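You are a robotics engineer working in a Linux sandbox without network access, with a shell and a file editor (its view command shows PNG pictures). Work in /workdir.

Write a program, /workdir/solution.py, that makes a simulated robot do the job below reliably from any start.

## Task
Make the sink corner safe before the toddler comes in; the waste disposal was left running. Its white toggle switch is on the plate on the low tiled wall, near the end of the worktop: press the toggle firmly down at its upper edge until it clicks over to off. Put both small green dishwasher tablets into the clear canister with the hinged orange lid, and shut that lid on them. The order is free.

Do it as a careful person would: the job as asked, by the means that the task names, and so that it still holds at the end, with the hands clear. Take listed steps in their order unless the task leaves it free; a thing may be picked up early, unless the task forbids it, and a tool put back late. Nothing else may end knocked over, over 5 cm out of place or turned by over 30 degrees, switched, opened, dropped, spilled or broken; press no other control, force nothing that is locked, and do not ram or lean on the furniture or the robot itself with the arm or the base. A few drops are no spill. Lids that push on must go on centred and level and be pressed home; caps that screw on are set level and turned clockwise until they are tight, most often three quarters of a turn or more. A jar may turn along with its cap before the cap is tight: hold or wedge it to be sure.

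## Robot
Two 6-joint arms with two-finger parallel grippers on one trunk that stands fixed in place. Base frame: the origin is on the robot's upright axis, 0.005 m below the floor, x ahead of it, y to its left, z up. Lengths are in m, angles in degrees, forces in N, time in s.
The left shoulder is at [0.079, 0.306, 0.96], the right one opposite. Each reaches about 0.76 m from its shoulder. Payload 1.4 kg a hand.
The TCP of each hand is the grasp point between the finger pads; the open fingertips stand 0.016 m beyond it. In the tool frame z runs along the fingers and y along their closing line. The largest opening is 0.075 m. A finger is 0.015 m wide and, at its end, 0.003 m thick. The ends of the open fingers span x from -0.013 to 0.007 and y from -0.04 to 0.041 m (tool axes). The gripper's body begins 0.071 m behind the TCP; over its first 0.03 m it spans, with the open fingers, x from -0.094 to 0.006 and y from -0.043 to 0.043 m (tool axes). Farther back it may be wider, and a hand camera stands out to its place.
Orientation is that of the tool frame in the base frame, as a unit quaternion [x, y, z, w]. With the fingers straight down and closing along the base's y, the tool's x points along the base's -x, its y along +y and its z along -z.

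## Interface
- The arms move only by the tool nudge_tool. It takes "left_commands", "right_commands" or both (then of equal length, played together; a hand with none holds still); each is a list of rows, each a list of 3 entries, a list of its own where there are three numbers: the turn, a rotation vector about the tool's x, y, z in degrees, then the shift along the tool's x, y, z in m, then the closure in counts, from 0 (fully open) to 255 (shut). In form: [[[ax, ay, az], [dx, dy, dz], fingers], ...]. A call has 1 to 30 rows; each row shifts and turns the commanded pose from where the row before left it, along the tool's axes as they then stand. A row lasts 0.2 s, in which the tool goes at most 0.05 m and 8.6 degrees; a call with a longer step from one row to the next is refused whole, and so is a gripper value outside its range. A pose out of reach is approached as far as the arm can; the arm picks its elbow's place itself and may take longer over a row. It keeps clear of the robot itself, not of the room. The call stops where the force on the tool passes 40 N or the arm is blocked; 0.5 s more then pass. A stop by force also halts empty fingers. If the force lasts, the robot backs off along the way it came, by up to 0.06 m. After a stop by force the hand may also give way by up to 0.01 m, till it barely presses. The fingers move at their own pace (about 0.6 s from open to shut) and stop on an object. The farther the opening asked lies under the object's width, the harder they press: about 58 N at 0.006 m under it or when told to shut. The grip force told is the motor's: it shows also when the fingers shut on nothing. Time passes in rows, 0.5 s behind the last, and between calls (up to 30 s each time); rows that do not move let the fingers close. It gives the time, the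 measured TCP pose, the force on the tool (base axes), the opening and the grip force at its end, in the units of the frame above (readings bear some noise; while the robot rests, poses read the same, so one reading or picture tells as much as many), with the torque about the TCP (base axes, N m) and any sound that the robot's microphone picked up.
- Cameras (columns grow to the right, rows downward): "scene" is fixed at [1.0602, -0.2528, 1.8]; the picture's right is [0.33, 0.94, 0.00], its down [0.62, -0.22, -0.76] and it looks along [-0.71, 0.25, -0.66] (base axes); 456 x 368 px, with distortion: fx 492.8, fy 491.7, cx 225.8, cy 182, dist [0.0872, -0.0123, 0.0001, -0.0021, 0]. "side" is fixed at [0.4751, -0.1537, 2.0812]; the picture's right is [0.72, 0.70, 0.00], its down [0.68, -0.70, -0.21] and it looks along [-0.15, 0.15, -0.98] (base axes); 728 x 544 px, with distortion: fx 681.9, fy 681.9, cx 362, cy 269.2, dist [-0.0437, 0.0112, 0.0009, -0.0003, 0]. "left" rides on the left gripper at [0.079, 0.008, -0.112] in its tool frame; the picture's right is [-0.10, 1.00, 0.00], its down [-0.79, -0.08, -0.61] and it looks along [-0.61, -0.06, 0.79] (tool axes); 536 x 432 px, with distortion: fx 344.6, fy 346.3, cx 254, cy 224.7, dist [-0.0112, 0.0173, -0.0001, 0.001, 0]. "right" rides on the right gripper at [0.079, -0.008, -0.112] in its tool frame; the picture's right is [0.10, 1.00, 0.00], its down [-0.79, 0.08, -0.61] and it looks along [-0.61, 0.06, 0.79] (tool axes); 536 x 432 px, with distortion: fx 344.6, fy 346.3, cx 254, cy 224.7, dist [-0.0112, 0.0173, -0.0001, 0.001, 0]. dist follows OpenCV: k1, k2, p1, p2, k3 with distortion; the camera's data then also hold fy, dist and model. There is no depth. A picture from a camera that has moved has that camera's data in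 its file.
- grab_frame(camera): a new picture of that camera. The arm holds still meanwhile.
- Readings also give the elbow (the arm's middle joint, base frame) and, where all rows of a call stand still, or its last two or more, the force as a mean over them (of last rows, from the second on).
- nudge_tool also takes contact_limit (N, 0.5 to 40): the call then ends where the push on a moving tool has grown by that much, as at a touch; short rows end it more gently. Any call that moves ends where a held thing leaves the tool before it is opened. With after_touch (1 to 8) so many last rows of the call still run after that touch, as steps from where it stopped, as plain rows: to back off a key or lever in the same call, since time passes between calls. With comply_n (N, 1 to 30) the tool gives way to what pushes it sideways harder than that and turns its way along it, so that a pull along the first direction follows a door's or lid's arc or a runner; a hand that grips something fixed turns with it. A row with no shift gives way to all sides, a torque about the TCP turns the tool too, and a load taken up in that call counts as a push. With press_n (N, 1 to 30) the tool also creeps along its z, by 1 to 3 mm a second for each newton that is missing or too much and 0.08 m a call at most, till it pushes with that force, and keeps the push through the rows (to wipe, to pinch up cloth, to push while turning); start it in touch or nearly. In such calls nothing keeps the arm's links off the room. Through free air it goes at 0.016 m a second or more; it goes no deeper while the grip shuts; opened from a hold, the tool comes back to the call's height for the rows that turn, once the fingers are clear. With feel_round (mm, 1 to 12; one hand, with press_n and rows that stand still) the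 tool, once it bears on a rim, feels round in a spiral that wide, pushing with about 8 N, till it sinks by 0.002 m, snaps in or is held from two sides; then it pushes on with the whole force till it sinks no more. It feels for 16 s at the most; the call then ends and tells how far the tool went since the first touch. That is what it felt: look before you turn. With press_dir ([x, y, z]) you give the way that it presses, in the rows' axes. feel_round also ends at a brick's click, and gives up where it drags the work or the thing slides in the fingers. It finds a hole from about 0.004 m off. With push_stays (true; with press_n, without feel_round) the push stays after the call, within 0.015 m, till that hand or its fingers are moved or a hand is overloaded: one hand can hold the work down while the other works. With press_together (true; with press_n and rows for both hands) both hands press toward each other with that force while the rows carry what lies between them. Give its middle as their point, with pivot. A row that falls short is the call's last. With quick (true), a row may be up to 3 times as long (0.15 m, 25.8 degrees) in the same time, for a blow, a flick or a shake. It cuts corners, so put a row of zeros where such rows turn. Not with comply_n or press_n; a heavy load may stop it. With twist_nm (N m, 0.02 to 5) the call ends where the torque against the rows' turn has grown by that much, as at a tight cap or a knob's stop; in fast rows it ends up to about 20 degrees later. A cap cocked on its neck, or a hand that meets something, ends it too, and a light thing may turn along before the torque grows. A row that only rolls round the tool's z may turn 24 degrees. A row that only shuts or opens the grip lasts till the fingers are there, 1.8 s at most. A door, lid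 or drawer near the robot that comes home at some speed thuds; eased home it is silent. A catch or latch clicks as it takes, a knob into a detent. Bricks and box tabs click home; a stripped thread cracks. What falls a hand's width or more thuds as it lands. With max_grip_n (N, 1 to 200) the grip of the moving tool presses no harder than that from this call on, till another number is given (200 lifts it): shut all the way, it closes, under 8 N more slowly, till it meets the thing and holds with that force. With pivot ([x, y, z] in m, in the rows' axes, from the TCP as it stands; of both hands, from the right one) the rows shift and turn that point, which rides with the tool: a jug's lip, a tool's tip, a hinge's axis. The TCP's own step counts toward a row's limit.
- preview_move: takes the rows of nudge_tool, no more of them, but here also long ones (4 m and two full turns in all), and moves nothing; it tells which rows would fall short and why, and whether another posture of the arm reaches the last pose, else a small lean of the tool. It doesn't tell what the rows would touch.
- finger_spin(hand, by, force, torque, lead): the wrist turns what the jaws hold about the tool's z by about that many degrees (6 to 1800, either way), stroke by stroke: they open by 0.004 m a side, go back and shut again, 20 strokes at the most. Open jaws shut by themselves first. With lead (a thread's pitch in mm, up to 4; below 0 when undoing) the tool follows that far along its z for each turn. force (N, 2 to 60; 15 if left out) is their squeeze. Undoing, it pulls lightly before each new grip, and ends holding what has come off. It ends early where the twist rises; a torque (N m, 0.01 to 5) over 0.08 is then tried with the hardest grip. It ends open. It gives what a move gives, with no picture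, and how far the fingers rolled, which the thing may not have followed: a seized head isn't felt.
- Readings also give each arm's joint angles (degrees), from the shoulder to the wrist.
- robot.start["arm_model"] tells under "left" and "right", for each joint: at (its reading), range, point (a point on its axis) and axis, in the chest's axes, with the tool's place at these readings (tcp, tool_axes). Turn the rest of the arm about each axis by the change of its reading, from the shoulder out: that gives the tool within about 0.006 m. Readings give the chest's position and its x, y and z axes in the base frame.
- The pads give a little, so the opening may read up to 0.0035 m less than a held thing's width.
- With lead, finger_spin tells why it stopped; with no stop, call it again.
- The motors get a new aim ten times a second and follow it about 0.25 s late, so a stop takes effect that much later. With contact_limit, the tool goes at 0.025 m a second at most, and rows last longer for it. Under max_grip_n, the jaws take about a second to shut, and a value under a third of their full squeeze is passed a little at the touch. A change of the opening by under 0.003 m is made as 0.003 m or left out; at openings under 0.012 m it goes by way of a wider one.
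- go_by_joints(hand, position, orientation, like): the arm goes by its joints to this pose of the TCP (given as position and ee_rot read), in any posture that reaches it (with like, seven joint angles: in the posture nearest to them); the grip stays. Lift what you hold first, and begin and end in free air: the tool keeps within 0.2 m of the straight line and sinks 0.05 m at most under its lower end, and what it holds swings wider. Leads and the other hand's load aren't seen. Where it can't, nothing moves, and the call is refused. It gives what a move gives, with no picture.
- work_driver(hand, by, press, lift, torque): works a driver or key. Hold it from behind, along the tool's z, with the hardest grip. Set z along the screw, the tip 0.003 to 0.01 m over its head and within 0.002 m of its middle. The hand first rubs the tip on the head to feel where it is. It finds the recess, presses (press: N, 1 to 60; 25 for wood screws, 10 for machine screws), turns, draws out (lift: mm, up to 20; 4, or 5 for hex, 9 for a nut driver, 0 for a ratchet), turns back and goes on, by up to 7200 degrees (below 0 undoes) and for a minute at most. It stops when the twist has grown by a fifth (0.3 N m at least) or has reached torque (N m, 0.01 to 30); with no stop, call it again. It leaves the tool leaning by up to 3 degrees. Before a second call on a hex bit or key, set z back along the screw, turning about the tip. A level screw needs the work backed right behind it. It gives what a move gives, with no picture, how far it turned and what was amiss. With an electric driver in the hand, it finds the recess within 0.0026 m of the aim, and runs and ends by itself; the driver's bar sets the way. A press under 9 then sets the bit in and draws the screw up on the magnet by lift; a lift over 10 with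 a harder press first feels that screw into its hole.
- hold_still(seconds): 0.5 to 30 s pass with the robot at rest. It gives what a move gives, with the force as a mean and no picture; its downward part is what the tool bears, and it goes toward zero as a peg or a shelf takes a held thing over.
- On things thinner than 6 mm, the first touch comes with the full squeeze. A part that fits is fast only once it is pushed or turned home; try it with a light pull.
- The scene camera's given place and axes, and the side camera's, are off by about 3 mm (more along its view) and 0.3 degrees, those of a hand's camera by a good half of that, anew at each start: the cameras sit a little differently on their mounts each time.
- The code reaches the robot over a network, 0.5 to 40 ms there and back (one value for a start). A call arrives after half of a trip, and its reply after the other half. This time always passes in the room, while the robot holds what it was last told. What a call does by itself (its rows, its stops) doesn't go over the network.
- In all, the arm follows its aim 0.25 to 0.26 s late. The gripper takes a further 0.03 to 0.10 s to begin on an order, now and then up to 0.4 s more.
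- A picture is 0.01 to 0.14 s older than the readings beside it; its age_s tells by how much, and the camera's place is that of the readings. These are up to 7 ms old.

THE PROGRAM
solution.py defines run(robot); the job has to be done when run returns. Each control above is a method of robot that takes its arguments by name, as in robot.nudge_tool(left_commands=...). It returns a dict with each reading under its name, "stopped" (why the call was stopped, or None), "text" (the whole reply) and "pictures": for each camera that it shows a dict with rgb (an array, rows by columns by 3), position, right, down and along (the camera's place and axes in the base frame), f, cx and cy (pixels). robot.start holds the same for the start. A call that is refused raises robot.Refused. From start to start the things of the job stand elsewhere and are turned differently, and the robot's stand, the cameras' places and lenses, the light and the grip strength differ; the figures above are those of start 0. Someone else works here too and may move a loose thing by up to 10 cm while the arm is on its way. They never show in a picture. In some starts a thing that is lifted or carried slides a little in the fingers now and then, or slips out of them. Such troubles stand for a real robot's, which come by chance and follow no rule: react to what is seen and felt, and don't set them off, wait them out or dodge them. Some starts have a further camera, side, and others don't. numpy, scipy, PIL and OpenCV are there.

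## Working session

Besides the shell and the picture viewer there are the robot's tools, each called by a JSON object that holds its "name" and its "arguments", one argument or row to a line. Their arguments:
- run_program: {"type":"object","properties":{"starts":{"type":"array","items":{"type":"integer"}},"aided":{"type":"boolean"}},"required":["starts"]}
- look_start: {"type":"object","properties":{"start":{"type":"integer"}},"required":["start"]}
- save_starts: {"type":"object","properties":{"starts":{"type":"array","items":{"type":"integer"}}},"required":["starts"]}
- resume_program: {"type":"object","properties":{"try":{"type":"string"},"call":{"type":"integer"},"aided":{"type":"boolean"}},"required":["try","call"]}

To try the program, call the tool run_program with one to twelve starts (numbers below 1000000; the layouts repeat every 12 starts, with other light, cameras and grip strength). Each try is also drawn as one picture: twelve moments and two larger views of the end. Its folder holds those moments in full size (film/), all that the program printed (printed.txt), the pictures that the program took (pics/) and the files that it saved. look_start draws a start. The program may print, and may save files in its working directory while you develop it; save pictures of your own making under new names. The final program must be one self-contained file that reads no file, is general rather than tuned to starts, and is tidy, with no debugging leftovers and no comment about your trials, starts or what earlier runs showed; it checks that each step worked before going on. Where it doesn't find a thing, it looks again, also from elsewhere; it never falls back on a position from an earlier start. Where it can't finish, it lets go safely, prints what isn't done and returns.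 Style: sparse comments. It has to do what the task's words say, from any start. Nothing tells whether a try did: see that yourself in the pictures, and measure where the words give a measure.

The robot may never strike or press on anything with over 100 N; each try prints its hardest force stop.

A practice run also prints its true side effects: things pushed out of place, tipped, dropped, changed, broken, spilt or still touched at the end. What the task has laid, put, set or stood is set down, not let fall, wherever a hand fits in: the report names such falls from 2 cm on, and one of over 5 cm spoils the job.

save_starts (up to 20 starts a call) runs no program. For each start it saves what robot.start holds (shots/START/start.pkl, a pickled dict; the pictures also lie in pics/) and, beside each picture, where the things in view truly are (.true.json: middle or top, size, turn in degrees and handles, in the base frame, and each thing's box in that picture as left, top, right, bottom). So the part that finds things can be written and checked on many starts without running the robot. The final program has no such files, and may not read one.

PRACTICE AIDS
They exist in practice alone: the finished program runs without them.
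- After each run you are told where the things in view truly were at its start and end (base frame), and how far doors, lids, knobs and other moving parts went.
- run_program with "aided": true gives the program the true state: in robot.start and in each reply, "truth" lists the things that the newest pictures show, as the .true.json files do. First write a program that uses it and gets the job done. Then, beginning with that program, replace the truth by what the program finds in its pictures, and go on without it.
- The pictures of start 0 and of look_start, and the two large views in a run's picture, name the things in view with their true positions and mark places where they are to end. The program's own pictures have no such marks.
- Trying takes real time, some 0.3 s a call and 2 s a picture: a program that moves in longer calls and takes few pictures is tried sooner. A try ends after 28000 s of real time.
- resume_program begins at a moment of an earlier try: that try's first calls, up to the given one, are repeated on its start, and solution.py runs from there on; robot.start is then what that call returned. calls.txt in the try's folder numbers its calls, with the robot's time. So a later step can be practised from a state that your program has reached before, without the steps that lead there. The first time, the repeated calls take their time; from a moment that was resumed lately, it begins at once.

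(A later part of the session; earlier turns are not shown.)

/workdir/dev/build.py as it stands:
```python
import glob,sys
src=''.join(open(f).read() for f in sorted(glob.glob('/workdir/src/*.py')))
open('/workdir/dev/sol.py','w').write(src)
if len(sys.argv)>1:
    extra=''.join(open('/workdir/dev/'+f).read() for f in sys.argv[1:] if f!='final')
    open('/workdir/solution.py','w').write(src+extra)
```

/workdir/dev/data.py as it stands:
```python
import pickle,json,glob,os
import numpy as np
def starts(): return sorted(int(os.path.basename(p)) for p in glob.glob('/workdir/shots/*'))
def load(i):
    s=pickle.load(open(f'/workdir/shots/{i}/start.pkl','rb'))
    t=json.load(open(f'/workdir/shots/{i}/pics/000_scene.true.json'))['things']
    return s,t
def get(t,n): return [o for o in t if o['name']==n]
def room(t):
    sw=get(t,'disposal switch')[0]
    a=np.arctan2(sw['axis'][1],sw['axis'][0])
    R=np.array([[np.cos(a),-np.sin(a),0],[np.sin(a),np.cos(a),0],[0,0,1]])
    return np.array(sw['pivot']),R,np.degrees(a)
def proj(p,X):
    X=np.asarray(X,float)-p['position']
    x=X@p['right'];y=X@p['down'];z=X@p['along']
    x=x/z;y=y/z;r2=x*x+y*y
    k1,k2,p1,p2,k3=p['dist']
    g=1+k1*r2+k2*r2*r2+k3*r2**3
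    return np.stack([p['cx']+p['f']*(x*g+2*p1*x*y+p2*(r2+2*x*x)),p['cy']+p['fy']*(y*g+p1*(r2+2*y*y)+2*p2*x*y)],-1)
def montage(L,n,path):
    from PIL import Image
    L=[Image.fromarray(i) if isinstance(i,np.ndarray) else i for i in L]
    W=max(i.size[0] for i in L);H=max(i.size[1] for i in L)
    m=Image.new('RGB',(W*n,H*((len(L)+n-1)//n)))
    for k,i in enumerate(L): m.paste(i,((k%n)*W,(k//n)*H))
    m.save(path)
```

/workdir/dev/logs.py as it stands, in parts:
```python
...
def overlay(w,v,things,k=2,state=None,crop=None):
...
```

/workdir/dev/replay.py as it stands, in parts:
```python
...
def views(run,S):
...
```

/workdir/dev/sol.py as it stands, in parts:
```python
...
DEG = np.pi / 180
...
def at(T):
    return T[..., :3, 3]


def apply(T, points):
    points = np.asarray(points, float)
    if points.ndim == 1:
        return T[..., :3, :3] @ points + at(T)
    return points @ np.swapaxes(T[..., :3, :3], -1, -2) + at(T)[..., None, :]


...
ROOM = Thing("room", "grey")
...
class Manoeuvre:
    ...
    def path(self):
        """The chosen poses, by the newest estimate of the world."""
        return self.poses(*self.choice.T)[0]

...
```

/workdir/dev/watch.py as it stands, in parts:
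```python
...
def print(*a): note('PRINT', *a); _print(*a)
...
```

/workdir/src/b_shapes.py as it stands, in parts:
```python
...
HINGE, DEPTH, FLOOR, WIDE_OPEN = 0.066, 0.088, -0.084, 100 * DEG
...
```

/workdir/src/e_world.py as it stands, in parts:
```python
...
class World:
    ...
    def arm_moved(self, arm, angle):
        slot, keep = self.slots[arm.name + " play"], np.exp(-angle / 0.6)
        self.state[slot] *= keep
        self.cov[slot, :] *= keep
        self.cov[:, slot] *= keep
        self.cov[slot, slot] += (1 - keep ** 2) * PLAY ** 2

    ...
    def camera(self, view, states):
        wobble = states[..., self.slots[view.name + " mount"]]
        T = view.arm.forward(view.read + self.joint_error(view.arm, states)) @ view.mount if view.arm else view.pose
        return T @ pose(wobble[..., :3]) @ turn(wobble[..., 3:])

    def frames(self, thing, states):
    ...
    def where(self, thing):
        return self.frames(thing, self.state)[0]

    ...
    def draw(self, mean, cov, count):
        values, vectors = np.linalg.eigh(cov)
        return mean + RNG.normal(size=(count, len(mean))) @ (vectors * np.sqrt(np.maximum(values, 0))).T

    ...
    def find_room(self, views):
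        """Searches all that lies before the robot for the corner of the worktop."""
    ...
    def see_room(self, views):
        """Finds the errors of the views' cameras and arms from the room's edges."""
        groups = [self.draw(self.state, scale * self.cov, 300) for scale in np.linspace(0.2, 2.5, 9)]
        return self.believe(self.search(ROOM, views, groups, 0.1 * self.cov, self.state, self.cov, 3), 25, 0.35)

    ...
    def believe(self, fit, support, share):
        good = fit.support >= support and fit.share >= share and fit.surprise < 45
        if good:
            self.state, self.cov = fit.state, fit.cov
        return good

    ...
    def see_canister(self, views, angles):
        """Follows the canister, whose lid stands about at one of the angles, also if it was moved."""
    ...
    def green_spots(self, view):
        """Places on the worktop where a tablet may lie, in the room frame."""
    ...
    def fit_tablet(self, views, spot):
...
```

```bash
cd /workdir && cat runs/009_start19/notes.txt | cut -c1-200; ls runs/009_start19; cat dev/replay.py dev/ed.py
```

```text
  0     0   see room ok sup 352 sh 0.62 sur 3 [173. 179.]
  0     0   see canister ok sup 103 sh 0.59 sur 1 [53. 51.] at [-27, 330, -21] yaw 204 lid 100.1 err [-4, -1, 4] truelid 100.0
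  4    27   grip left 75 75.0 
  5    27   see room ok sup 130 sh 0.76 sur 6 [130.]
  7    32   grip left 75 75.0 
  8    32   see room ok sup 76 sh 0.78 sur 5 [76.]
 11    44   grip right 75 75.0 
 12    44   see room ok sup 133 sh 0.74 sur 2 [133.]
 14    49   grip right 75 75.0 
 15    49   see room ok sup 109 sh 0.80 sur 2 [109.]
 15    49 plan Flick left 0.5 [1.508, -0.407, -1.106, 0.005] [0.1 0.1 0.1 0.4 0.2 0.5 0. ]
 15    49 plan Flick right 99.0
 16    55 route left [108, 22] 15 6
 20    66   see room ok sup 42 sh 0.52 sur 12 [42.]
 21    71   grip left 0 0.0 
 27    81   settled [1, 0, -4] trim [ 0.2  0.4  0.  -0.4  0.3  0.1]
 28    81   see room NO sup 16 sh 0.43 sur 4 [16.]
 33    86   settled [0, 1, 0] trim [ 0.1 -0.3 -0.9  0.5  0.3  0.1]
 38    95 PRINT    heard 38 click
 41   107   grip left 75 74.8 
 42   107   see room ok sup 51 sh 0.58 sur 1 [51.]
 42   107 toggle 0.37
 45   107   see room ok sup 51 sh 0.59 sur 0 [51.]
 45   107   see canister ok sup 103 sh 0.58 sur 0 [53. 50.  0.] at [-27, 329, -21] yaw 204 lid 100.0 err [-5, 4, 7] truelid 100.0
 45   107     tablet? scene [228, 516, -109] sup 30 sh 0.60 up 1
 45   107     tablet? scene [36, 512, -109] sup 29 sh 0.60 up 1
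 45   107     tablet? side [231, 517, -109] sup 28 sh 0.57 up 1
 45   107     tablet? side [38, 514, -109] sup 30 sh 0.61 up 1
 45   107 observed True loose [[231, 517, -109], [38, 514, -109]] stored []
 45   107 plan Deposit left 0.1 [2.637, 0.107, 0.197, -0.0, 0.002, 0.008, -0.133, 0.034] [0.  0.2 0.2 0.  0.  0.  0.2 0.  0.  0. ]
 45   107 plan Deposit right 99.0
 45   107 plan Grasp left 0.0 [3.152, 0.671, 0.004, 0.0, 0.695] [0.  0.  0.  0.  0.  0.  0.  0.  0.  0.1 0.  0. ]
 45   107 plan Grasp right 99.0
 45   107 plan Grasp left 0.1 [-1.571, 0.451, 0.0, -0.0, 0.451] [0.  0.  0.  0.  0.  0.3 0.  0.  0.  0.  0.  0. ]
 45   107 plan Grasp right 99.0
 45   107 route left [24, 50] 15 10
 49   124   grip left 56 55.4 
 50   125   settled [0, -1, 0] trim [ 0.2  1.1 -1.5  1.1  0.2  0.3]
 53   125   see room ok sup 30 sh 0.75 sur 5 [30.]
 53   125   see canister ok sup 103 sh 0.59 sur 0 [53. 51.  0.] at [-27, 329, -20] yaw 204 lid 99.9 err [-7, 5, 8] truelid 100.0
 53   125     tablet? scene [36, 513, -109] sup 29 sh 0.60 up 1
 53   125     tablet? scene [225, 507, -98] sup 27 sh 0.58 up 0
 53   125     tablet? side [38, 514, -109] sup 29 sh 0.59 up 1
 53   125     tablet? side [237, 517, -108] sup 12 sh 0.54 up 1
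 53   125     tablet? left [233, 508, -108] sup 18 sh 0.46 up 1
 53   125     tablet? left [230, 513, -108] sup 17 sh 0.42 up 1
 53   125     tablet? left [233, 508, -108] sup 18 sh 0.46 up 1
 53   125 observed True loose [[38, 514, -109], [233, 508, -108]] stored []
 59   135   settled [0, 1, -2] trim [-0.1  0.3 -1.7  0.9 -0.3 -0.2]
 60   135     tablet? left [235, 494, -108] sup 22 sh 0.44 up 1
 60   135     tablet? left [235, 493, -108] sup 22 sh 0.43 up 1
 60   135     tablet? left [212, 517, -103] sup 13 sh 0.27 up 0
 60   135   grip left 56 55.4 true tablet in tool [4, -2, 34]
 61   139 PRINT store_tablets: the tablet does not lie as expected
 64   139   see room NO sup 23 sh 0.62 sur 11 [23.]
 64   139   see canister ok sup 103 sh 0.59 sur 0 [52. 51.  0.] at [-27, 329, -20] yaw 204 lid 99.9 err [-7, 5, 8] truelid 100.0
 64   139     tablet? scene [36, 513, -109] sup 28 sh 0.62 up 1
 64   139     tablet? scene [232, 516, -108] sup 5 sh 0.22 up 1
 64   139     tablet? side [38, 514, -109] sup 29 sh 0.60 up 1
 64   139     tablet? left [233, 498, -108] sup 18 sh 0.44 up 1
 64   139     tablet? left [231, 503, -108] sup 17 sh 0.42 up 1
 64   139 observed True loose [[38, 514, -109], [233, 498, -108]] stored []
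 64   139 plan Deposit left 0.1 [2.642, 0.107, 0.197, 0.0, 0.002, 0.008, -0.152, 0.004] [0.  0.2 0.2 0.  0.  0.  0.2 0.  0.  0.1]
 64   139 plan Deposit right 99.0
 64   139 plan Grasp left 0.1 [-1.571, 0.451, 0.0, -0.0, 0.451] [0.  0.  0.  0.  0.  0.3 0.  0.  0.  0.  0.  0. ]
 64   139 plan Grasp right 99.0
 64   139 plan Grasp left 0.0 [-3.134, 0.702, 0.005, -0.0, 0.711] [0.  0.  0.  0.  0.  0.  0.  0.  0.  0.2 0.  0. ]
 64   139 plan Grasp right 99.0
 66   146   grip left 56 55.4 
 70   150   settled [-1, 0, 2] trim [ 0.2  0.3 -1.3  0.7  0.2  0. ]
 73   150   see room ok sup 34 sh 0.77 sur 0 [34.]
 73   150   see canister ok sup 103 sh 0.59 sur 0 [52. 51.  0.] at [-28, 329, -20] yaw 204 lid 99.9 err [-8, 5, 8] truelid 100.0
 73   150     tablet? scene [36, 513, -109] sup 30 sh 0.60 up 1
 73   150     tablet? scene [216, 505, -103] sup 16 sh 0.33 up 0
 73   150     tablet? side [38, 513, -109] sup 29 sh 0.59 up 1
 73   150     tablet? side [241, 510, -108] sup 10 sh 0.33 up 1
 73   150     tablet? left [232, 508, -108] sup 18 sh 0.45 up 1
 73   150     tablet? left [229, 514, -108] sup 16 sh 0.41 up 1
 73   150 observed True loose [[38, 513, -109], [232, 508, -108]] stored []
 77   157   settled [-1, 0, 0] trim [ 0.   0.9 -1.4  0.7 -0.5 -0.1]
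 78   157     tablet? left [233, 506, -108] sup 17 sh 0.41 up 1
 78   157     tablet? left [234, 506, -108] sup 17 sh 0.41 up 1
 78   157     tablet? left [225, 523, -109] sup 10 sh 0.26 up 1
 84   164   settled [-1, 1, 3] trim [-0.8  1.5  0.2 -1.2  0.   0.1]
 85   167   grip left 0 25.5 true tablet in tool [11, 2, 13]
 87   171 plan Deposit left 0.1 [2.604, 0.114, 0.195, -0.0, -0.004, 0.006, -0.04, -0.013] [0.  0.2 0.  0.  0.  0.2 0.1 0.  0.  0. ]
 92   179   see room ok sup 54 sh 0.83 sur 2 [54.]
 92   179   see canister ok sup 102 sh 0.56 sur 3 [50. 37. 16.] at [-29, 329, -20] yaw 204 lid 99.9 err [-8, 3, 6] truelid 100.0
 92   179 observed True loose [[38, 513, -109]] stored []
 92   179   grip left 0 25.5 true tablet in tool [5, 0, 14]
 94   182   settled [0, 0, 0] trim [-0.3 -0.3  0.5  0.  -0.2 -0.3]
 98   190   settled [0, 0, -1] trim [ 0.5 -0.8 -0.5 -0.3  0.2  0.4]
100   194   settled [1, 1, 2] trim [ 0.5 -0.6 -0.2 -0.3  0.3  0.5]
101   195   grip left 38 38.5 true tablet in tool [10, 2, 23]
104   204   grip left 60 60.4 
107   204   see room ok sup 34 sh 0.87 sur 0 [34.]
107   204   see canister ok sup 98 sh 0.57 sur 1 [50. 36. 12.] at [-28, 329, -21] yaw 204 lid 99.9 err [-7, 3, 5] truelid 100.0
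107   204     tablet? scene [36, 513, -109] sup 29 sh 0.60 up 1
107   204     tablet? scene [-29, 334, -97] sup 28 sh 0.58 up 1
107   204     tablet? side [38, 513, -109] sup 29 sh 0.59 up 1
107   204     tablet? side [-28, 340, -97] sup 4 sh 0.49 up 1
107   204 observed True loose [[38, 513, -109]] stored [[-29, 334, -97]]
110   204   see room ok sup 34 sh 0.87 sur 0 [34.]
110   204   see canister ok sup 99 sh 0.57 sur 0 [51. 36. 12.] at [-28, 329, -21] yaw 204 lid 99.9 err [-7, 3, 5] truelid 100.0
110   204     tablet? scene [36, 513, -109] sup 29 sh 0.60 up 1
110   204     tablet? scene [-29, 334, -97] sup 28 sh 0.58 up 1
110   204     tablet? side [38, 513, -109] sup 29 sh 0.59 up 1
110   204     tablet? side [-28, 338, -97] sup 5 sh 0.44 up 1
110   204 observed True loose [[38, 513, -109]] stored [[-29, 334, -97]]
110   204 plan Deposit left 0.4 [2.67, 0.104, 0.195, 0.0, -0.003, 0.011, -0.274, 0.017] [0.  0.2 0.1 0.  0.5 0.  0.3 0.1 0.  0.1]
110   204 plan Deposit right 99.0
110   204 plan Grasp left 0.1 [-1.571, 0.45, -0.0, -0.0, 0.45] [0.  0.  0.  0.  0.  0.3 0.  0.  0.  0.  0.  0. ]
110   204 plan Grasp right 99.0
113   215   grip left 56 55.5 
115   217   settled [-1, 0, -2] trim [ 0.4 -0.7 -0.2 -0.3 -0.3  0.1]
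118   217   see room NO sup 25 sh 0.78 sur 2 [25.]
118   217   see canister ok sup 106 sh 0.57 sur 2 [52. 51.  3.] at [-28, 329, -21] yaw 204 lid 99.9 err [-8, 4, 5] truelid 100.0
118   217     tablet? scene [-29, 334, -97] sup 29 sh 0.59 up 1
118   217     tablet? scene [36, 513, -109] sup 23 sh 0.54 up 1
118   217     tablet? side [-27, 335, -97] sup 31 sh 0.63 up 1
118   217     tablet? left [47, 513, -108] sup 20 sh 0.46 up 1
118   217     tablet? left [-25, 327, -97] sup 8 sh 0.52 up 1
118   217 observed True loose [[47, 513, -108]] stored [[-25, 327, -97]]
121   223   settled [0, 1, 0] trim [ 0.3  0.5  0.1 -0.3  0.1  0.3]
122   223     tablet? left [48, 513, -108] sup 19 sh 0.44 up 1
128   230   settled [-1, 0, 2] trim [ 0.2  2.2  0.3 -1.5  0.4  0.1]
129   232   grip left 0 35.2 true tablet in tool [7, -8, 14]
131   236 plan Deposit left 0.6 [2.552, 0.069, 0.079, -0.004, 0.004, 0.01, -0.04, 0.096] [0.  0.6 0.  0.  0.4 0.1 0.2 0.  0.  0. ]
136   243   see room ok sup 48 sh 0.82 sur 1 [48.]
136   243   see canister ok sup 103 sh 0.57 sur 1 [52. 39. 13.] at [-28, 329, -21] yaw 204 lid 99.9 err [-8, 4, 5] truelid 100.0
136   243 observed True loose [] stored [[-25, 327, -97]]
136   243   grip left 0 35.2 true tablet in tool [4, -1, 18]
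137   244   settled [-1, 1, 1] trim [-0.1  0.6 -0.6  0.4 -0.1  0.2]
140   250   settled [1, -1, 1] trim [ 0.1 -0.5 -0.8  0.2 -0.3 -0.3]
146   258   settled [3, 1, 6] trim [ 0.1  1.5  0.4  2.7  0.8 -0.3]
147   260   grip left 48 48.3 true tablet in tool [-9, 3, 7]
150   269   grip left 60 60.3 
153   269   see room ok sup 41 sh 0.86 sur 0 [41.]
153   269   see canister ok sup 100 sh 0.53 sur 1 [52. 38.  9.] at [-27, 329, -21] yaw 204 lid 99.9 err [-7, 4, 5] truelid 100.0
153   269     tablet? scene [-31, 329, -97] sup 19 sh 0.44 up 1
153   269     tablet? side [-20, 339, -97] sup 4 sh 0.30 up 1
153   269     tablet? left [-17, 321, -100] sup 24 sh 0.48 up 1
153   269     tablet? left [-20, 319, -100] sup 21 sh 0.43 up 1
153   269     tablet? left [-17, 321, -100] sup 24 sh 0.48 up 1
153   269 observed True loose [] stored [[-17, 321, -100]]
156   269   see room ok sup 41 sh 0.86 sur 0 [41.]
156   269   see canister ok sup 101 sh 0.53 sur 0 [53. 38. 10.] at [-27, 329, -21] yaw 204 lid 99.9 err [-7, 4, 4] truelid 100.0
156   269     tablet? scene [-31, 329, -97] sup 20 sh 0.45 up 1
156   269     tablet? side [-21, 337, -97] sup 5 sh 0.30 up 1
156   269     tablet? left [-17, 321, -100] sup 24 sh 0.49 up 1
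156   269     tablet? left [-20, 319, -100] sup 21 sh 0.43 up 1
156   269     tablet? left [-17, 321, -100] sup 24 sh 0.49 up 1
156   269 observed True loose [] stored [[-17, 321, -100]]
159   282   grip left 75 75.0 
162   282   see room NO sup 17 sh 0.87 sur 3 [17.]
162   282   see canister ok sup 117 sh 0.59 sur 7 [54. 50. 13.] at [-28, 329, -21] yaw 204 lid 99.9 err [-8, 4, 4] truelid 100.0
162   282     tablet? scene [-32, 329, -97] sup 22 sh 0.45 up 1
162   282     tablet? side [-21, 332, -97] sup 21 sh 0.42 up 1
162   282     tablet? left [-24, 329, -96] sup 27 sh 0.54 up 1
162   282     tablet? left [-24, 329, -96] sup 27 sh 0.54 up 1
162   282 observed True loose [] stored [[-24, 329, -96]]
164   291   grip left 75 75.0 
167   291   see room ok sup 27 sh 0.83 sur 2 [27.]
167   291   see canister ok sup 107 sh 0.59 sur 0 [53. 51.  3.] at [-28, 329, -20] yaw 204 lid 99.9 err [-9, 5, 4] truelid 100.0
167   291     tablet? scene [-32, 330, -97] sup 23 sh 0.48 up 1
167   291     tablet? side [-23, 331, -97] sup 25 sh 0.51 up 1
167   291     tablet? left [-18, 305, -98] sup 16 sh 0.47 up 1
167   291     tablet? left [-23, 333, -86] sup 11 sh 0.30 up 0
167   291 observed True loose [] stored [[-23, 331, -97], [-18, 305, -98]]
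167   291 plan Swing left 0.4 [1.147, -1.11, 1.211, 1.567, -0.888, 1.139, 0.05, 0.074, 0.578] [0.1 0.  0.  0.6 0.  0.1 0.1 0.3 0.  0.1]
167   291 plan Swing right 0.1 [1.33, -0.409, 0.845, 1.332, -0.409, 0.842, 0.048, 0.072, 0.59] [0.  0.  0.  0.4 0.  0.  0.  0.1 0.  0. ]
168   299   grip right 0 0.0 
175   312   see room ok sup 27 sh 0.65 sur 1 [27.]
175   312   see canister ok sup 128 sh 0.53 sur 2 [53. 51. 24.] at [-28, 329, -20] yaw 204 lid 99.9 err [-8, 5, 5] truelid 100.0
175   312 observed True loose [] stored [[-23, 331, -96], [-18, 305, -97]]
180   318   settled [-1, 0, 5] trim [ 0.   0.3 -2.4  1.5  0.1  0.6]
182   328 PRINT    heard 182 thud
186   330   see room NO sup 6 sh 0.37 sur 11 [6.]
186   330   see canister ok sup 167 sh 0.55 sur 5 [78. 71. 18.] at [-28, 327, -20] yaw 205 lid -1.0 err [-5, 5, 5] truelid -0.0
186   330 observed True loose [] stored [[-23, 329, -96], [-18, 304, -97]]
186   330 plan Press left 0.0 [2.514, 0.004, -0.742, 0.003, 0.111] [0. 0. 0. 0. 0. 0. 0.]
186   330 plan Press right 0.2 [2.18, 0.002, 1.906, 0.049, 0.069] [0.  0.  0.1 0.  0.  0.4 0.3]
187   336   grip left 0 0.0 
193   347   see room ok sup 88 sh 0.79 sur 0 [88.]
193   347   see canister ok sup 146 sh 0.54 sur 6 [56. 48. 43.] at [-28, 328, -20] yaw 204 lid -0.8 err [-5, 6, 4] truelid -0.0
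193   347 observed True loose [] stored [[-23, 329, -96], [-18, 304, -97]]
196   352   settled [1, 0, 0] trim [ 0.1 -0.5 -0.1 -0.2  0.2 -0.2]
200   360 plan Look left 3.5 [2.485, -0.011, -1.217, 0.324] [0.  0.  0.2 0.  0.2 1. ]
203   366   grip left 75 74.8 
206   366   see room ok sup 94 sh 0.76 sur 2 [94.]
206   366   see canister ok sup 196 sh 0.57 sur 3 [79. 52. 65.] at [-28, 328, -20] yaw 204 lid -1.3 err [-6, 6, 3] truelid -0.0
206   366 observed True loose [] stored [[-23, 330, -96], [-18, 304, -97]]
calls.txt
film
film.png
log.pkl
notes.txt
pics
printed.txt
solution.py
import pickle,glob,sys,os,numpy as np
from PIL import Image
class End(BaseException): pass
class Replay:
    class Refused(Exception): pass
    def __init__(s,run):
        s.dir=f'/workdir/runs/{run}';s.log=pickle.load(open(s.dir+'/log.pkl','rb'));s.k=-1;s.files=dict(zip([k for k,e in enumerate(s.log) if e[0]=='grab_frame'],sorted((f for f in glob.glob(s.dir+'/pics/*.png') if '/000_' not in f[-15:]),key=lambda f:int(os.path.basename(f).split('_')[0]))));s.start=s.next('start')
    def next(s,name,**kw):
        s.k+=1
        if s.k>=len(s.log) or s.log[s.k][0]!=name: raise End(s.k)
        return s.get(s.k)
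    def get(s,k):
        d=s.log[k][2]
        for c,p in d['pictures'].items(): p['rgb']=np.array(Image.open(s.files[k] if k else f'{s.dir}/pics/000_{c}.png').convert('RGB'))
        return d
    def __getattr__(s,name): return lambda **kw:s.next(name,**kw)
def views(run,S):
    r=Replay(run);arms={h:S.Arm(h,r.start) for h in('left','right')};w=S.World(arms);V0=[S.View(c,r.start['pictures'][c],arms) for c in ('scene','side')];V=[]
    for k,(n,kw,d) in enumerate(r.log):
        if n=='nudge_tool':
            for a in arms.values(): a.update(d)
        if n=='grab_frame':
            v=S.View(kw['camera'],r.get(k)['pictures'][kw['camera']],arms);v.k=k;v.truth=d.get('truth');V.append(v)
    return w,V0,V
def sub(p,*pairs):
    p='/workdir/src/'+p;s=open(p).read()
    for a,b in zip(pairs[::2],pairs[1::2]):
        assert s.count(a)==1,(p,a,s.count(a))
        s=s.replace(a,b)
    open(p,'w').write(s)
def between(p,a,b,new):
    p='/workdir/src/'+p;s=open(p).read();assert s.count(a)==1,(p,a,s.count(a))
    i=s.index(a);j=s.index(b,i) if b else len(s)
    open(p,'w').write(s[:i]+new+s[j:])
```

View /workdir/start0/pics/000_side.png

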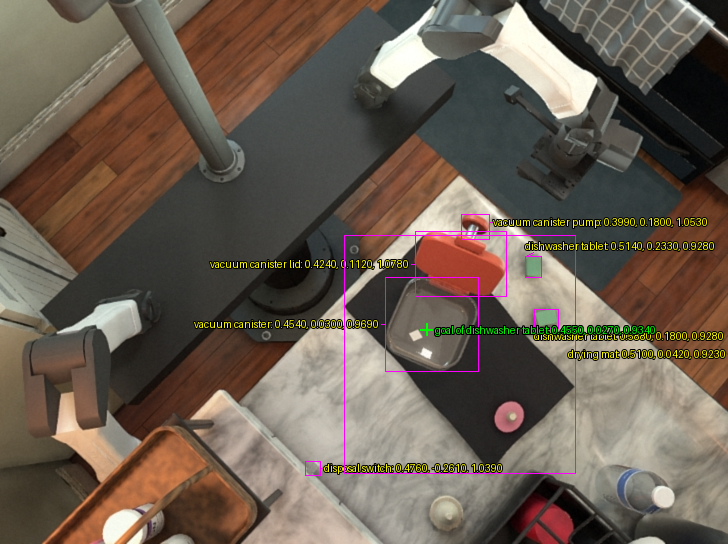

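View /workdir/runs/009_start19/film.png

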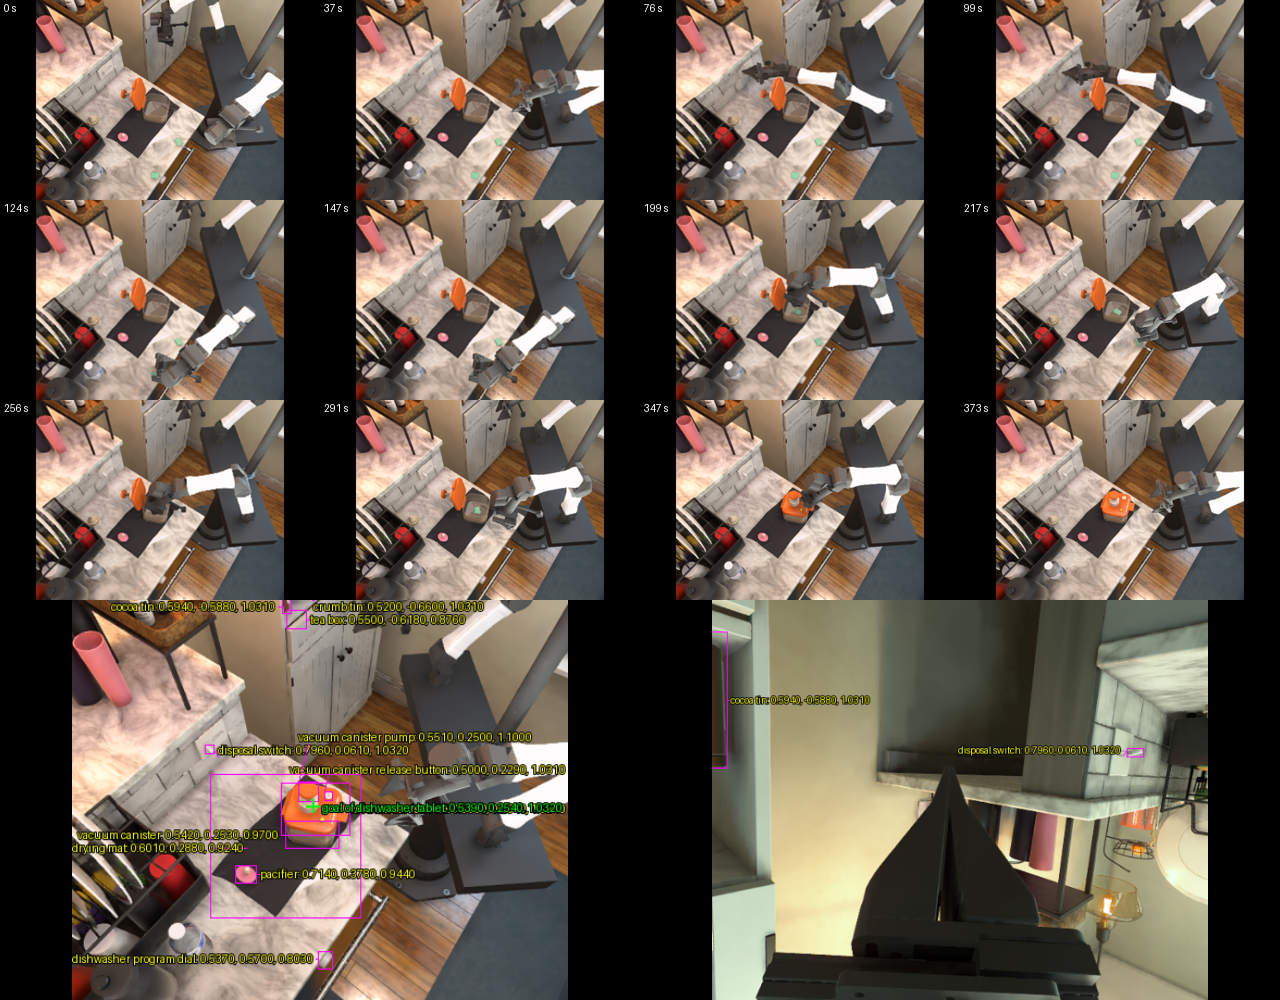

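```bash
cd /workdir && ls runs/009_start19/pics | grep png | tr '\n' ' '; cat dev/logs.py; cat dev/t_5.py; cat runs/009_start5/notes.txt | cut -c1-160 | head -70
```

```text
000_left.png 000_right.png 000_scene.png 000_side.png 007_left.png 011_left.png 017_right.png 021_right.png 029_left.png 038_left.png 057_left.png 058_scene.png 059_side.png 060_left.png 068_scene.png 069_side.png 070_left.png 078_left.png 080_scene.png 081_side.png 082_left.png 090_scene.png 091_side.png 092_left.png 097_left.png 111_scene.png 112_side.png 113_left.png 128_scene.png 129_side.png 130_left.png 131_scene.png 132_side.png 133_left.png 140_scene.png 141_side.png 142_left.png 146_left.png 160_scene.png 161_side.png 162_left.png 178_scene.png 179_side.png 180_left.png 181_scene.png 182_side.png 183_left.png 187_scene.png 188_side.png 189_left.png 192_scene.png 193_side.png 194_left.png 201_scene.png 202_side.png 203_right.png 213_scene.png 214_side.png 215_right.png 221_scene.png 222_side.png 223_left.png 235_scene.png 236_side.png 237_left.png from sol import *
import pickle,data
np.set_printoptions(precision=2,suppress=True,linewidth=200)
def load(run,start):
    s,t=data.load(start);L=pickle.load(open(f'/workdir/runs/{run}/log.pkl','rb'))
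    arms={h:Arm(h,s) for h in('left','right')};w=World(arms);V0=[View(c,s['pictures'][c],arms) for c in ('scene','side')]
    V=[]
    for e in L:
        for a in arms.values(): a.update(e['r'])
        v=View(e['cam'],e['pic'],arms);v.tag=e['tag'];v.truth=e['truth'];V.append(v)
    return s,t,w,V0,V
def overlay(w,v,things,k=2,state=None,crop=None):
    state=w.state if state is None else state
    im=cv2.resize(np.clip(v.rgb,0,255).astype(np.uint8),None,fx=k,fy=k,interpolation=cv2.INTER_CUBIC);P=[]
    for th in things:
        o=Outline(w,th,v,state).hide(state)
        if not len(o.rows): continue
        p,n=o.trace(state);f,_,m=o.match(state,1.5)
        for a,wt,mm in zip(p,o.weight,m):
            if wt>0:
                cv2.circle(im,tuple(np.round(((a+.5)*k-.5)*8).astype(int)),10,(0,255,0) if mm>.3 else (255,255,0) if mm>.1 else (0,0,255),-1,cv2.LINE_AA,3);P.append(a)
    if crop and P:
        c=(np.min(P,0)+np.max(P,0))/2*k;x,y=np.clip(c-crop/2,0,np.array(im.shape[1::-1])-crop).astype(int);im=im[y:y+crop,x:x+crop]
    return im
from logs import *
import replay,sol
w,V0,V=replay.views('009_start5',sol);w.believe(w.find_room(V0),0,0);w.see_canister(V0,[WIDE_OPEN])
s,t=data.load(5);ims=[]
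for v in V:
    if not v.arm: continue
    if v.k>49: break
    w.arm_moved(v.arm,1);w.see_room([v]);sl=w.slots[v.name+' offset'];print(v.k,v.read/DEG,w.state[sl]/DEG,np.sqrt(w.cov[sl,sl])/DEG)
    if v.k>=42:
        im=overlay(w,v,[ROOM],1.5)
        for tb in data.get(t,'dishwasher tablet'):
            T=pose(tb['centre'])@turn(Z,tb['yaw']*DEG);print(at(inv(w.where(ROOM))@T)*1e3)
            for a in v.pixels(apply(inv(w.camera(v,w.state))@T,TABLET_CORNERS)): cv2.circle(im,tuple((a*1.5).astype(int)),2,(255,0,0),-1)
        for sp in w.green_spots(v):
            f=w.fit_tablet([v],sp);print('  ',sp*1e3,f.state[w.slots['tablet']][:3]*1e3,f.share,f.surprise,at(w.camera(v,f.state)-w.camera(v,w.state))*1e3)
        ims.append(im)
data.montage(ims,2,'/workdir/pics/a.png')
  0     0   see room ok sup 239 sh 0.64 sur 2 [153.  86.]
  0     0   see canister ok sup 112 sh 0.55 sur 0 [49. 62.] at [26, 221, -23] yaw 75 lid 100.0 err [0, 0, 3] truelid 100.0
  4    28   grip left 75 75.0 
  5    28   see room ok sup 98 sh 0.80 sur 2 [98.]
  7    33   grip left 75 75.0 
  8    33   see room ok sup 85 sh 0.78 sur 1 [85.]
 11    43   grip right 75 75.0 
 12    43   see room ok sup 98 sh 0.67 sur 1 [98.]
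 14    48   grip right 75 75.0 
 15    48   see room ok sup 124 sh 0.78 sur 1 [124.]
 15    48 plan Flick left 16.9 [1.449, -0.442, -0.894, 0.001] [0.9 1.  0.  1.2 0.6 0.6 0. ]
 15    48 plan Flick right 0.4 [1.815, 0.494, -0.182, 0.006] [0.  0.5 0.  0.3 0.1 0.2 0. ]
 19    59   see room ok sup 56 sh 0.58 sur 1 [56.]
 20    64   grip right 0 0.6 
 22    67   settled [0, 1, 0] trim [-0.2  0.4 -0.6 -0.1 -0.3  0. ]
 23    67   see room ok sup 31 sh 0.51 sur 1 [31.]
 23    67   settled [0, 0, 0] trim [-0.2  0.4 -0.6 -0.1 -0.3  0. ]
 27    74 PRINT    heard 27 click
 30    81   grip right 75 75.0 
 31    81   see room ok sup 54 sh 0.56 sur 1 [54.]
 31    81 toggle 0.23
 34    81   see room ok sup 54 sh 0.56 sur 0 [54.]
 34    81   see canister ok sup 103 sh 0.53 sur 0 [49. 54.  0.] at [26, 221, -22] yaw 75 lid 100.0 err [0, 0, 2] truelid 100.0
 34    81     tablet? scene [161, 493, -109] sup 27 sh 0.56 up 1
 34    81     tablet? scene [72, 462, -109] sup 27 sh 0.55 up 1
 34    81     tablet? side [76, 464, -109] sup 28 sh 0.57 up 1
 34    81     tablet? side [165, 496, -109] sup 27 sh 0.55 up 1
 34    81 observed True loose [[76, 464, -109], [165, 496, -109]] stored []
 34    81 plan Deposit left 4.3 [2.255, 0.428, 0.762, -0.009, -0.027, 0.034, -0.256, 0.605] [0.1 1.  1.  0.  0.  0.5 1.  0.9 0.  0.2]
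 34    81 plan Deposit right 0.6 [2.59, -0.35, -0.901, 0.003, -0.022, 0.013, -0.291, -0.244] [0.2 0.4 0.5 0.1 0.  0.2 0.3 0.1 0.  0.1]
 34    81 plan Grasp left 0.0 [3.141, 0.451, -0.0, 0.0, 0.456] [0. 0. 0. 0. 0. 0. 0. 0. 0. 0. 0. 0.]
 34    81 plan Grasp right 1.8 [3.261, 0.904, 0.187, -0.006, 0.685] [0.1 0.9 0.  0.  0.  0.2 0.2 0.7 0.5 0.3 0.1 0. ]
 34    81 plan Grasp left 0.0 [-0.014, 0.778, -0.005, -0.0, 0.78] [0.  0.  0.  0.  0.  0.  0.  0.  0.  0.2 0.  0. ]
 34    81 plan Grasp right 99.0
 38    98   grip right 56 56.1 
 39    99   settled [-1, 1, 2] trim [-0.2  0.4 -0.1  0.  -0.2 -0.1]
 42    99   see room NO sup 9 sh 0.90 sur 1 [9.]
 42    99   see canister ok sup 109 sh 0.54 sur 0 [50. 59.  0.] at [26, 221, -22] yaw 75 lid 100.0 err [0, 0, 2] truelid 100.0
 42    99     tablet? scene [160, 493, -109] sup 27 sh 0.56 up 1
 42    99     tablet? scene [72, 462, -109] sup 27 sh 0.55 up 1
 42    99     tablet? side [165, 496, -109] sup 27 sh 0.55 up 1
 42    99     tablet? right [102, 471, -109] sup 28 sh 0.57 up 1
 42    99     tablet? right [213, 510, -109] sup 29 sh 0.59 up 1
 42    99     tablet? right [184, 507, -108] sup 16 sh 0.34 up 1
 42    99     tablet? right [103, 471, -109] sup 28 sh 0.58 up 1
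 42    99 observed True loose [[72, 462, -109], [165, 496, -109], [102, 471, -109], [213, 510, -109], [184, 507, -108]] stored []
 48   107   settled [0, 0, -3] trim [-0.2  0.   0.2 -0.2  0.  -0.3]
 49   107     tablet? right [111, 474, -108] sup 26 sh 0.52 up 1
 49   107     tablet? right [235, 520, -108] sup 26 sh 0.53 up 1
 49   107     tablet? right [239, 522, -108] sup 26 sh 0.54 up 1
 49   107     tablet? right [111, 474, -108] sup 25 sh 0.52 up 1
 49   107   grip right 56 56.1 true tablet in tool [3, -6, 40]
 50   111 PRINT store_tablets: the tablet does not lie as expected
 53   111   see room NO sup 7 sh 0.89 sur 2 [7.]
 53   111   see canister ok sup 107 sh 0.54 sur 0 [50. 57.  0.] at [26, 221, -22] yaw 75 lid 100.0 err [0, 0, 2] truelid 100.0
 53   111     tablet? scene [160, 493, -109] sup 27 sh 0.56 up 1
 53   111     tablet? scene [72, 462, -109] sup 27 sh 0.55 up 1
 53   111     tablet? side [165, 496, -109] sup 27 sh 0.55 up 1
 53   111     tablet? right [102, 475, -108] sup 28 sh 0.57 up 1
 53   111     tablet? right [215, 516, -108] sup 28 sh 0.57 up 1
 53   111     tablet? right [213, 516, -109] sup 21 sh 0.42 up 1
 53   111     tablet? right [102, 475, -108] sup 28 sh 0.57 up 1
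 53   111 observed True loose [[72, 462, -109], [165, 496, -109], [102, 475, -108], [215, 516, -108]] stored []
 53   111 plan Deposit left 3.4 [2.286, 0.409, 0.834, -0.007, -0.033, 0.03, -0.269, 0.716] [0.2 1.  0.9 0.  0.  0.5 0.8 0.8 0.  0.3]
 53   111 plan Deposit right 0.6 [2.585, -0.36, -0.899, 0.003, -0.022, 0.013, -0.289, -0.241] [0.2 0.4 0.5 0.1 0.  0.2 0.3 0.1 0.  0.1]
 53   111 plan Grasp left 0.0 [3.162, 0.569, 0.007, -0.0, 0.57] [0.  0.  0.  0.  0.1 0.  0.  0.  0.  0.1 0.  0. ]
 53   111 plan Grasp right 1.5 [-3.035, 0.898, 0.179, -0.004, 0.78] [0.1 0.8 0.  0.  0.  0.2 0.2 0.7 0.3 0.3 0.1 0. ]
 53   111 plan Grasp left 0.0 [-0.015, 0.781, -0.006, -0.0, 0.781] [0.  0.  0.  0.  0.  0.  0.  0.  0.  0.2 0.  0. ]
 53   111 plan Grasp right 99.0
 53   111 plan Grasp left 0.0 [3.185, 0.483, -0.019, 0.001, 0.522] [0.  0.  0.  0.  0.1 0.1 0.1 0.1 0.1 0.  0.  0. ]
```

```bash
cd /workdir && export OMP_NUM_THREADS=1 OPENBLAS_NUM_THREADS=1 && cat > /tmp/m.py <<'E'
import sys;sys.path.insert(0,'/workdir/dev')
import data,numpy as np
from PIL import Image
d=sys.argv[1];n=int(sys.argv[2])
data.montage([np.array(Image.open(f'/workdir/runs/{d}/pics/{f}.png').convert('RGB')) for f in sys.argv[3:]],n,'/workdir/pics/a.png')
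E
cp /tmp/m.py dev/m.py; python3 dev/m.py 009_start19 3 070_left 078_left 097_left 113_left 146_left 162_left
cd dev; python3 - <<'E'
import data,numpy as np
S=set()
for i in data.starts():
    s,t=data.load(i)
    for tb in data.get(t,'dishwasher tablet'): S.add(tuple(np.round(tb['size'],4)))
print(S)
s,t=data.load(0)
for n in ('vacuum canister lid','vacuum canister','dishwasher tablet','vacuum canister pump'): print(data.get(t,n)[:1])
E
```

```text
{(np.float64(0.036), np.float64(0.026), np.float64(0.015))}
[{'name': 'vacuum canister lid', 'centre': [0.424, 0.112, 1.078], 'handles': [[0.42, 0.122, 1.155]], 'moves': 'turns', 'axis': [-0.94, -0.34, 0.0], 'pivot': [0.432, 0.092, 1.013], 'now': 100.0, 'shut_open': [0.0, 100.0], 'box': [264, 177, 321, 255]}]
[{'name': 'vacuum canister', 'centre': [0.454, 0.03, 0.969], 'size': [0.125, 0.13, 0.088], 'yaw': 20.0, 'tilt': 1, 'foot_top_z': [0.924, 1.014], 'box': [222, 234, 296, 313]}]
[{'name': 'dishwasher tablet', 'centre': [0.588, 0.18, 0.928], 'size': [0.036, 0.026, 0.015], 'yaw': 57.0, 'tilt': 0, 'foot_top_z': [0.92, 0.935], 'box': [341, 307, 361, 323]}]
[{'name': 'vacuum canister pump', 'centre': [0.399, 0.18, 1.053], 'handles': [[0.397, 0.185, 1.052]], 'moves': 'slides', 'axis': [0.34, -0.92, 0.18], 'now': -0.0, 'shut_open': [0.0, 0.03], 'box': [313, 200, 325, 219]}]
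```

View /workdir/pics/a.png

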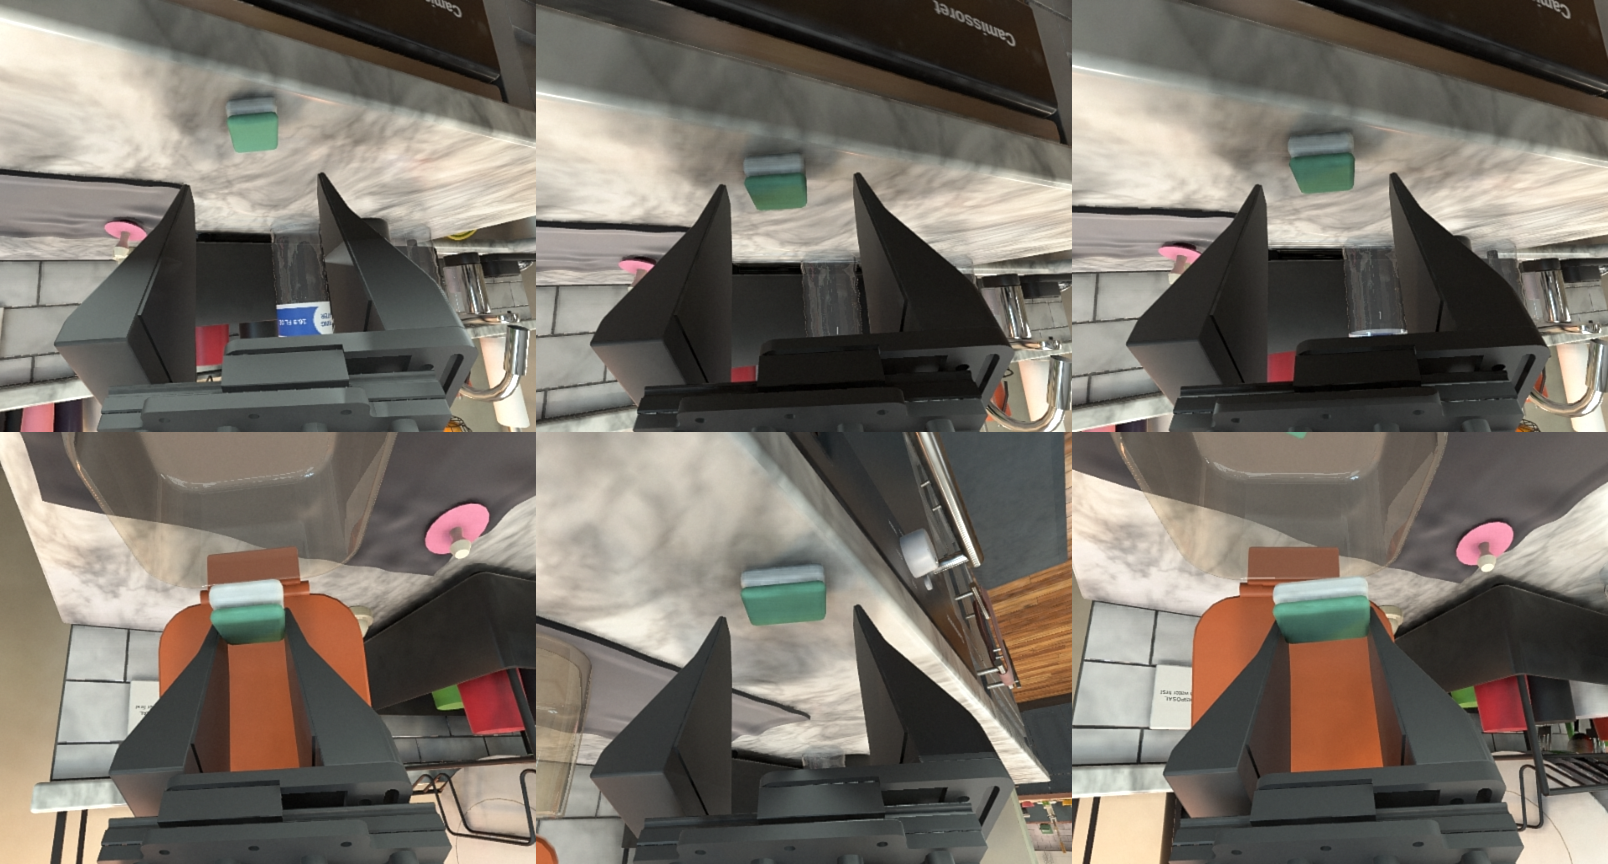

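```bash
cd /workdir/dev && export OMP_NUM_THREADS=1 OPENBLAS_NUM_THREADS=1 && python3 build.py && cat > t_5.py <<'E'
from logs import *
import replay,sol,sys
ims=[]
for run,st,ks in (('009_start5',5,(42,49)),('009_start19',19,(53,60,78,122))):
  w,V0,V=replay.views(run,sol);w.believe(w.find_room(V0),0,0);w.see_canister(V0,[WIDE_OPEN])
  for v in V:
    if not v.arm: continue
    if v.k>max(ks): break
    w.arm_moved(v.arm,1);w.see_room([v]);sl=w.slots[v.name+' offset']
    if v.k in ks:
        print(v.k,v.read/DEG,w.state[sl]/DEG,np.sqrt(w.cov[sl,sl])/DEG)
        C=w.camera(v,w.state)
        tb=min(data.get(v.truth,'dishwasher tablet'),key=lambda t:norm(t['centre']-at(C)))
        sp=apply(inv(w.where(ROOM)),tb['centre'])
        f=w.fit_tablet([v],w.green_spots(v)[0])
        Cs=at(w.camera(v,w.draw(w.state,w.cov,500)))
        print('  true',sp*1e3,'in cam',apply(inv(C),tb['centre'])*1e3,tb['box'],'cam sd',Cs.std(0)*1e3)
        print('  fit ',f.state[w.slots['tablet']][:3]*1e3,'in cam',at(inv(w.camera(v,f.state))@w.frames(f.thing,f.state)[0])*1e3,f.share,f.surprise,at(w.camera(v,f.state)-C)*1e3)
        ims.append(overlay(w,v,[f.thing],4,f.state,400))
data.montage(ims,3,'/workdir/pics/a.png')
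E
python3 t_5.py
```

```text
42 [45.7 49.4 44.8 33.9 14.  22.3] [-0.32  0.04 -0.27  0.65 -0.83  1.57] [0.39 0.59 0.71 0.47 0.4  0.38]Traceback (most recent call last):
  File "/workdir/dev/t_5.py", line 17, in <module>
    print('  true',sp*1e3,'in cam',apply(inv(C),tb['centre'])*1e3,tb['box'],'cam sd',Cs.std(0)*1e3)
                                                                  ~~^^^^^^^
KeyError: 'box'
```

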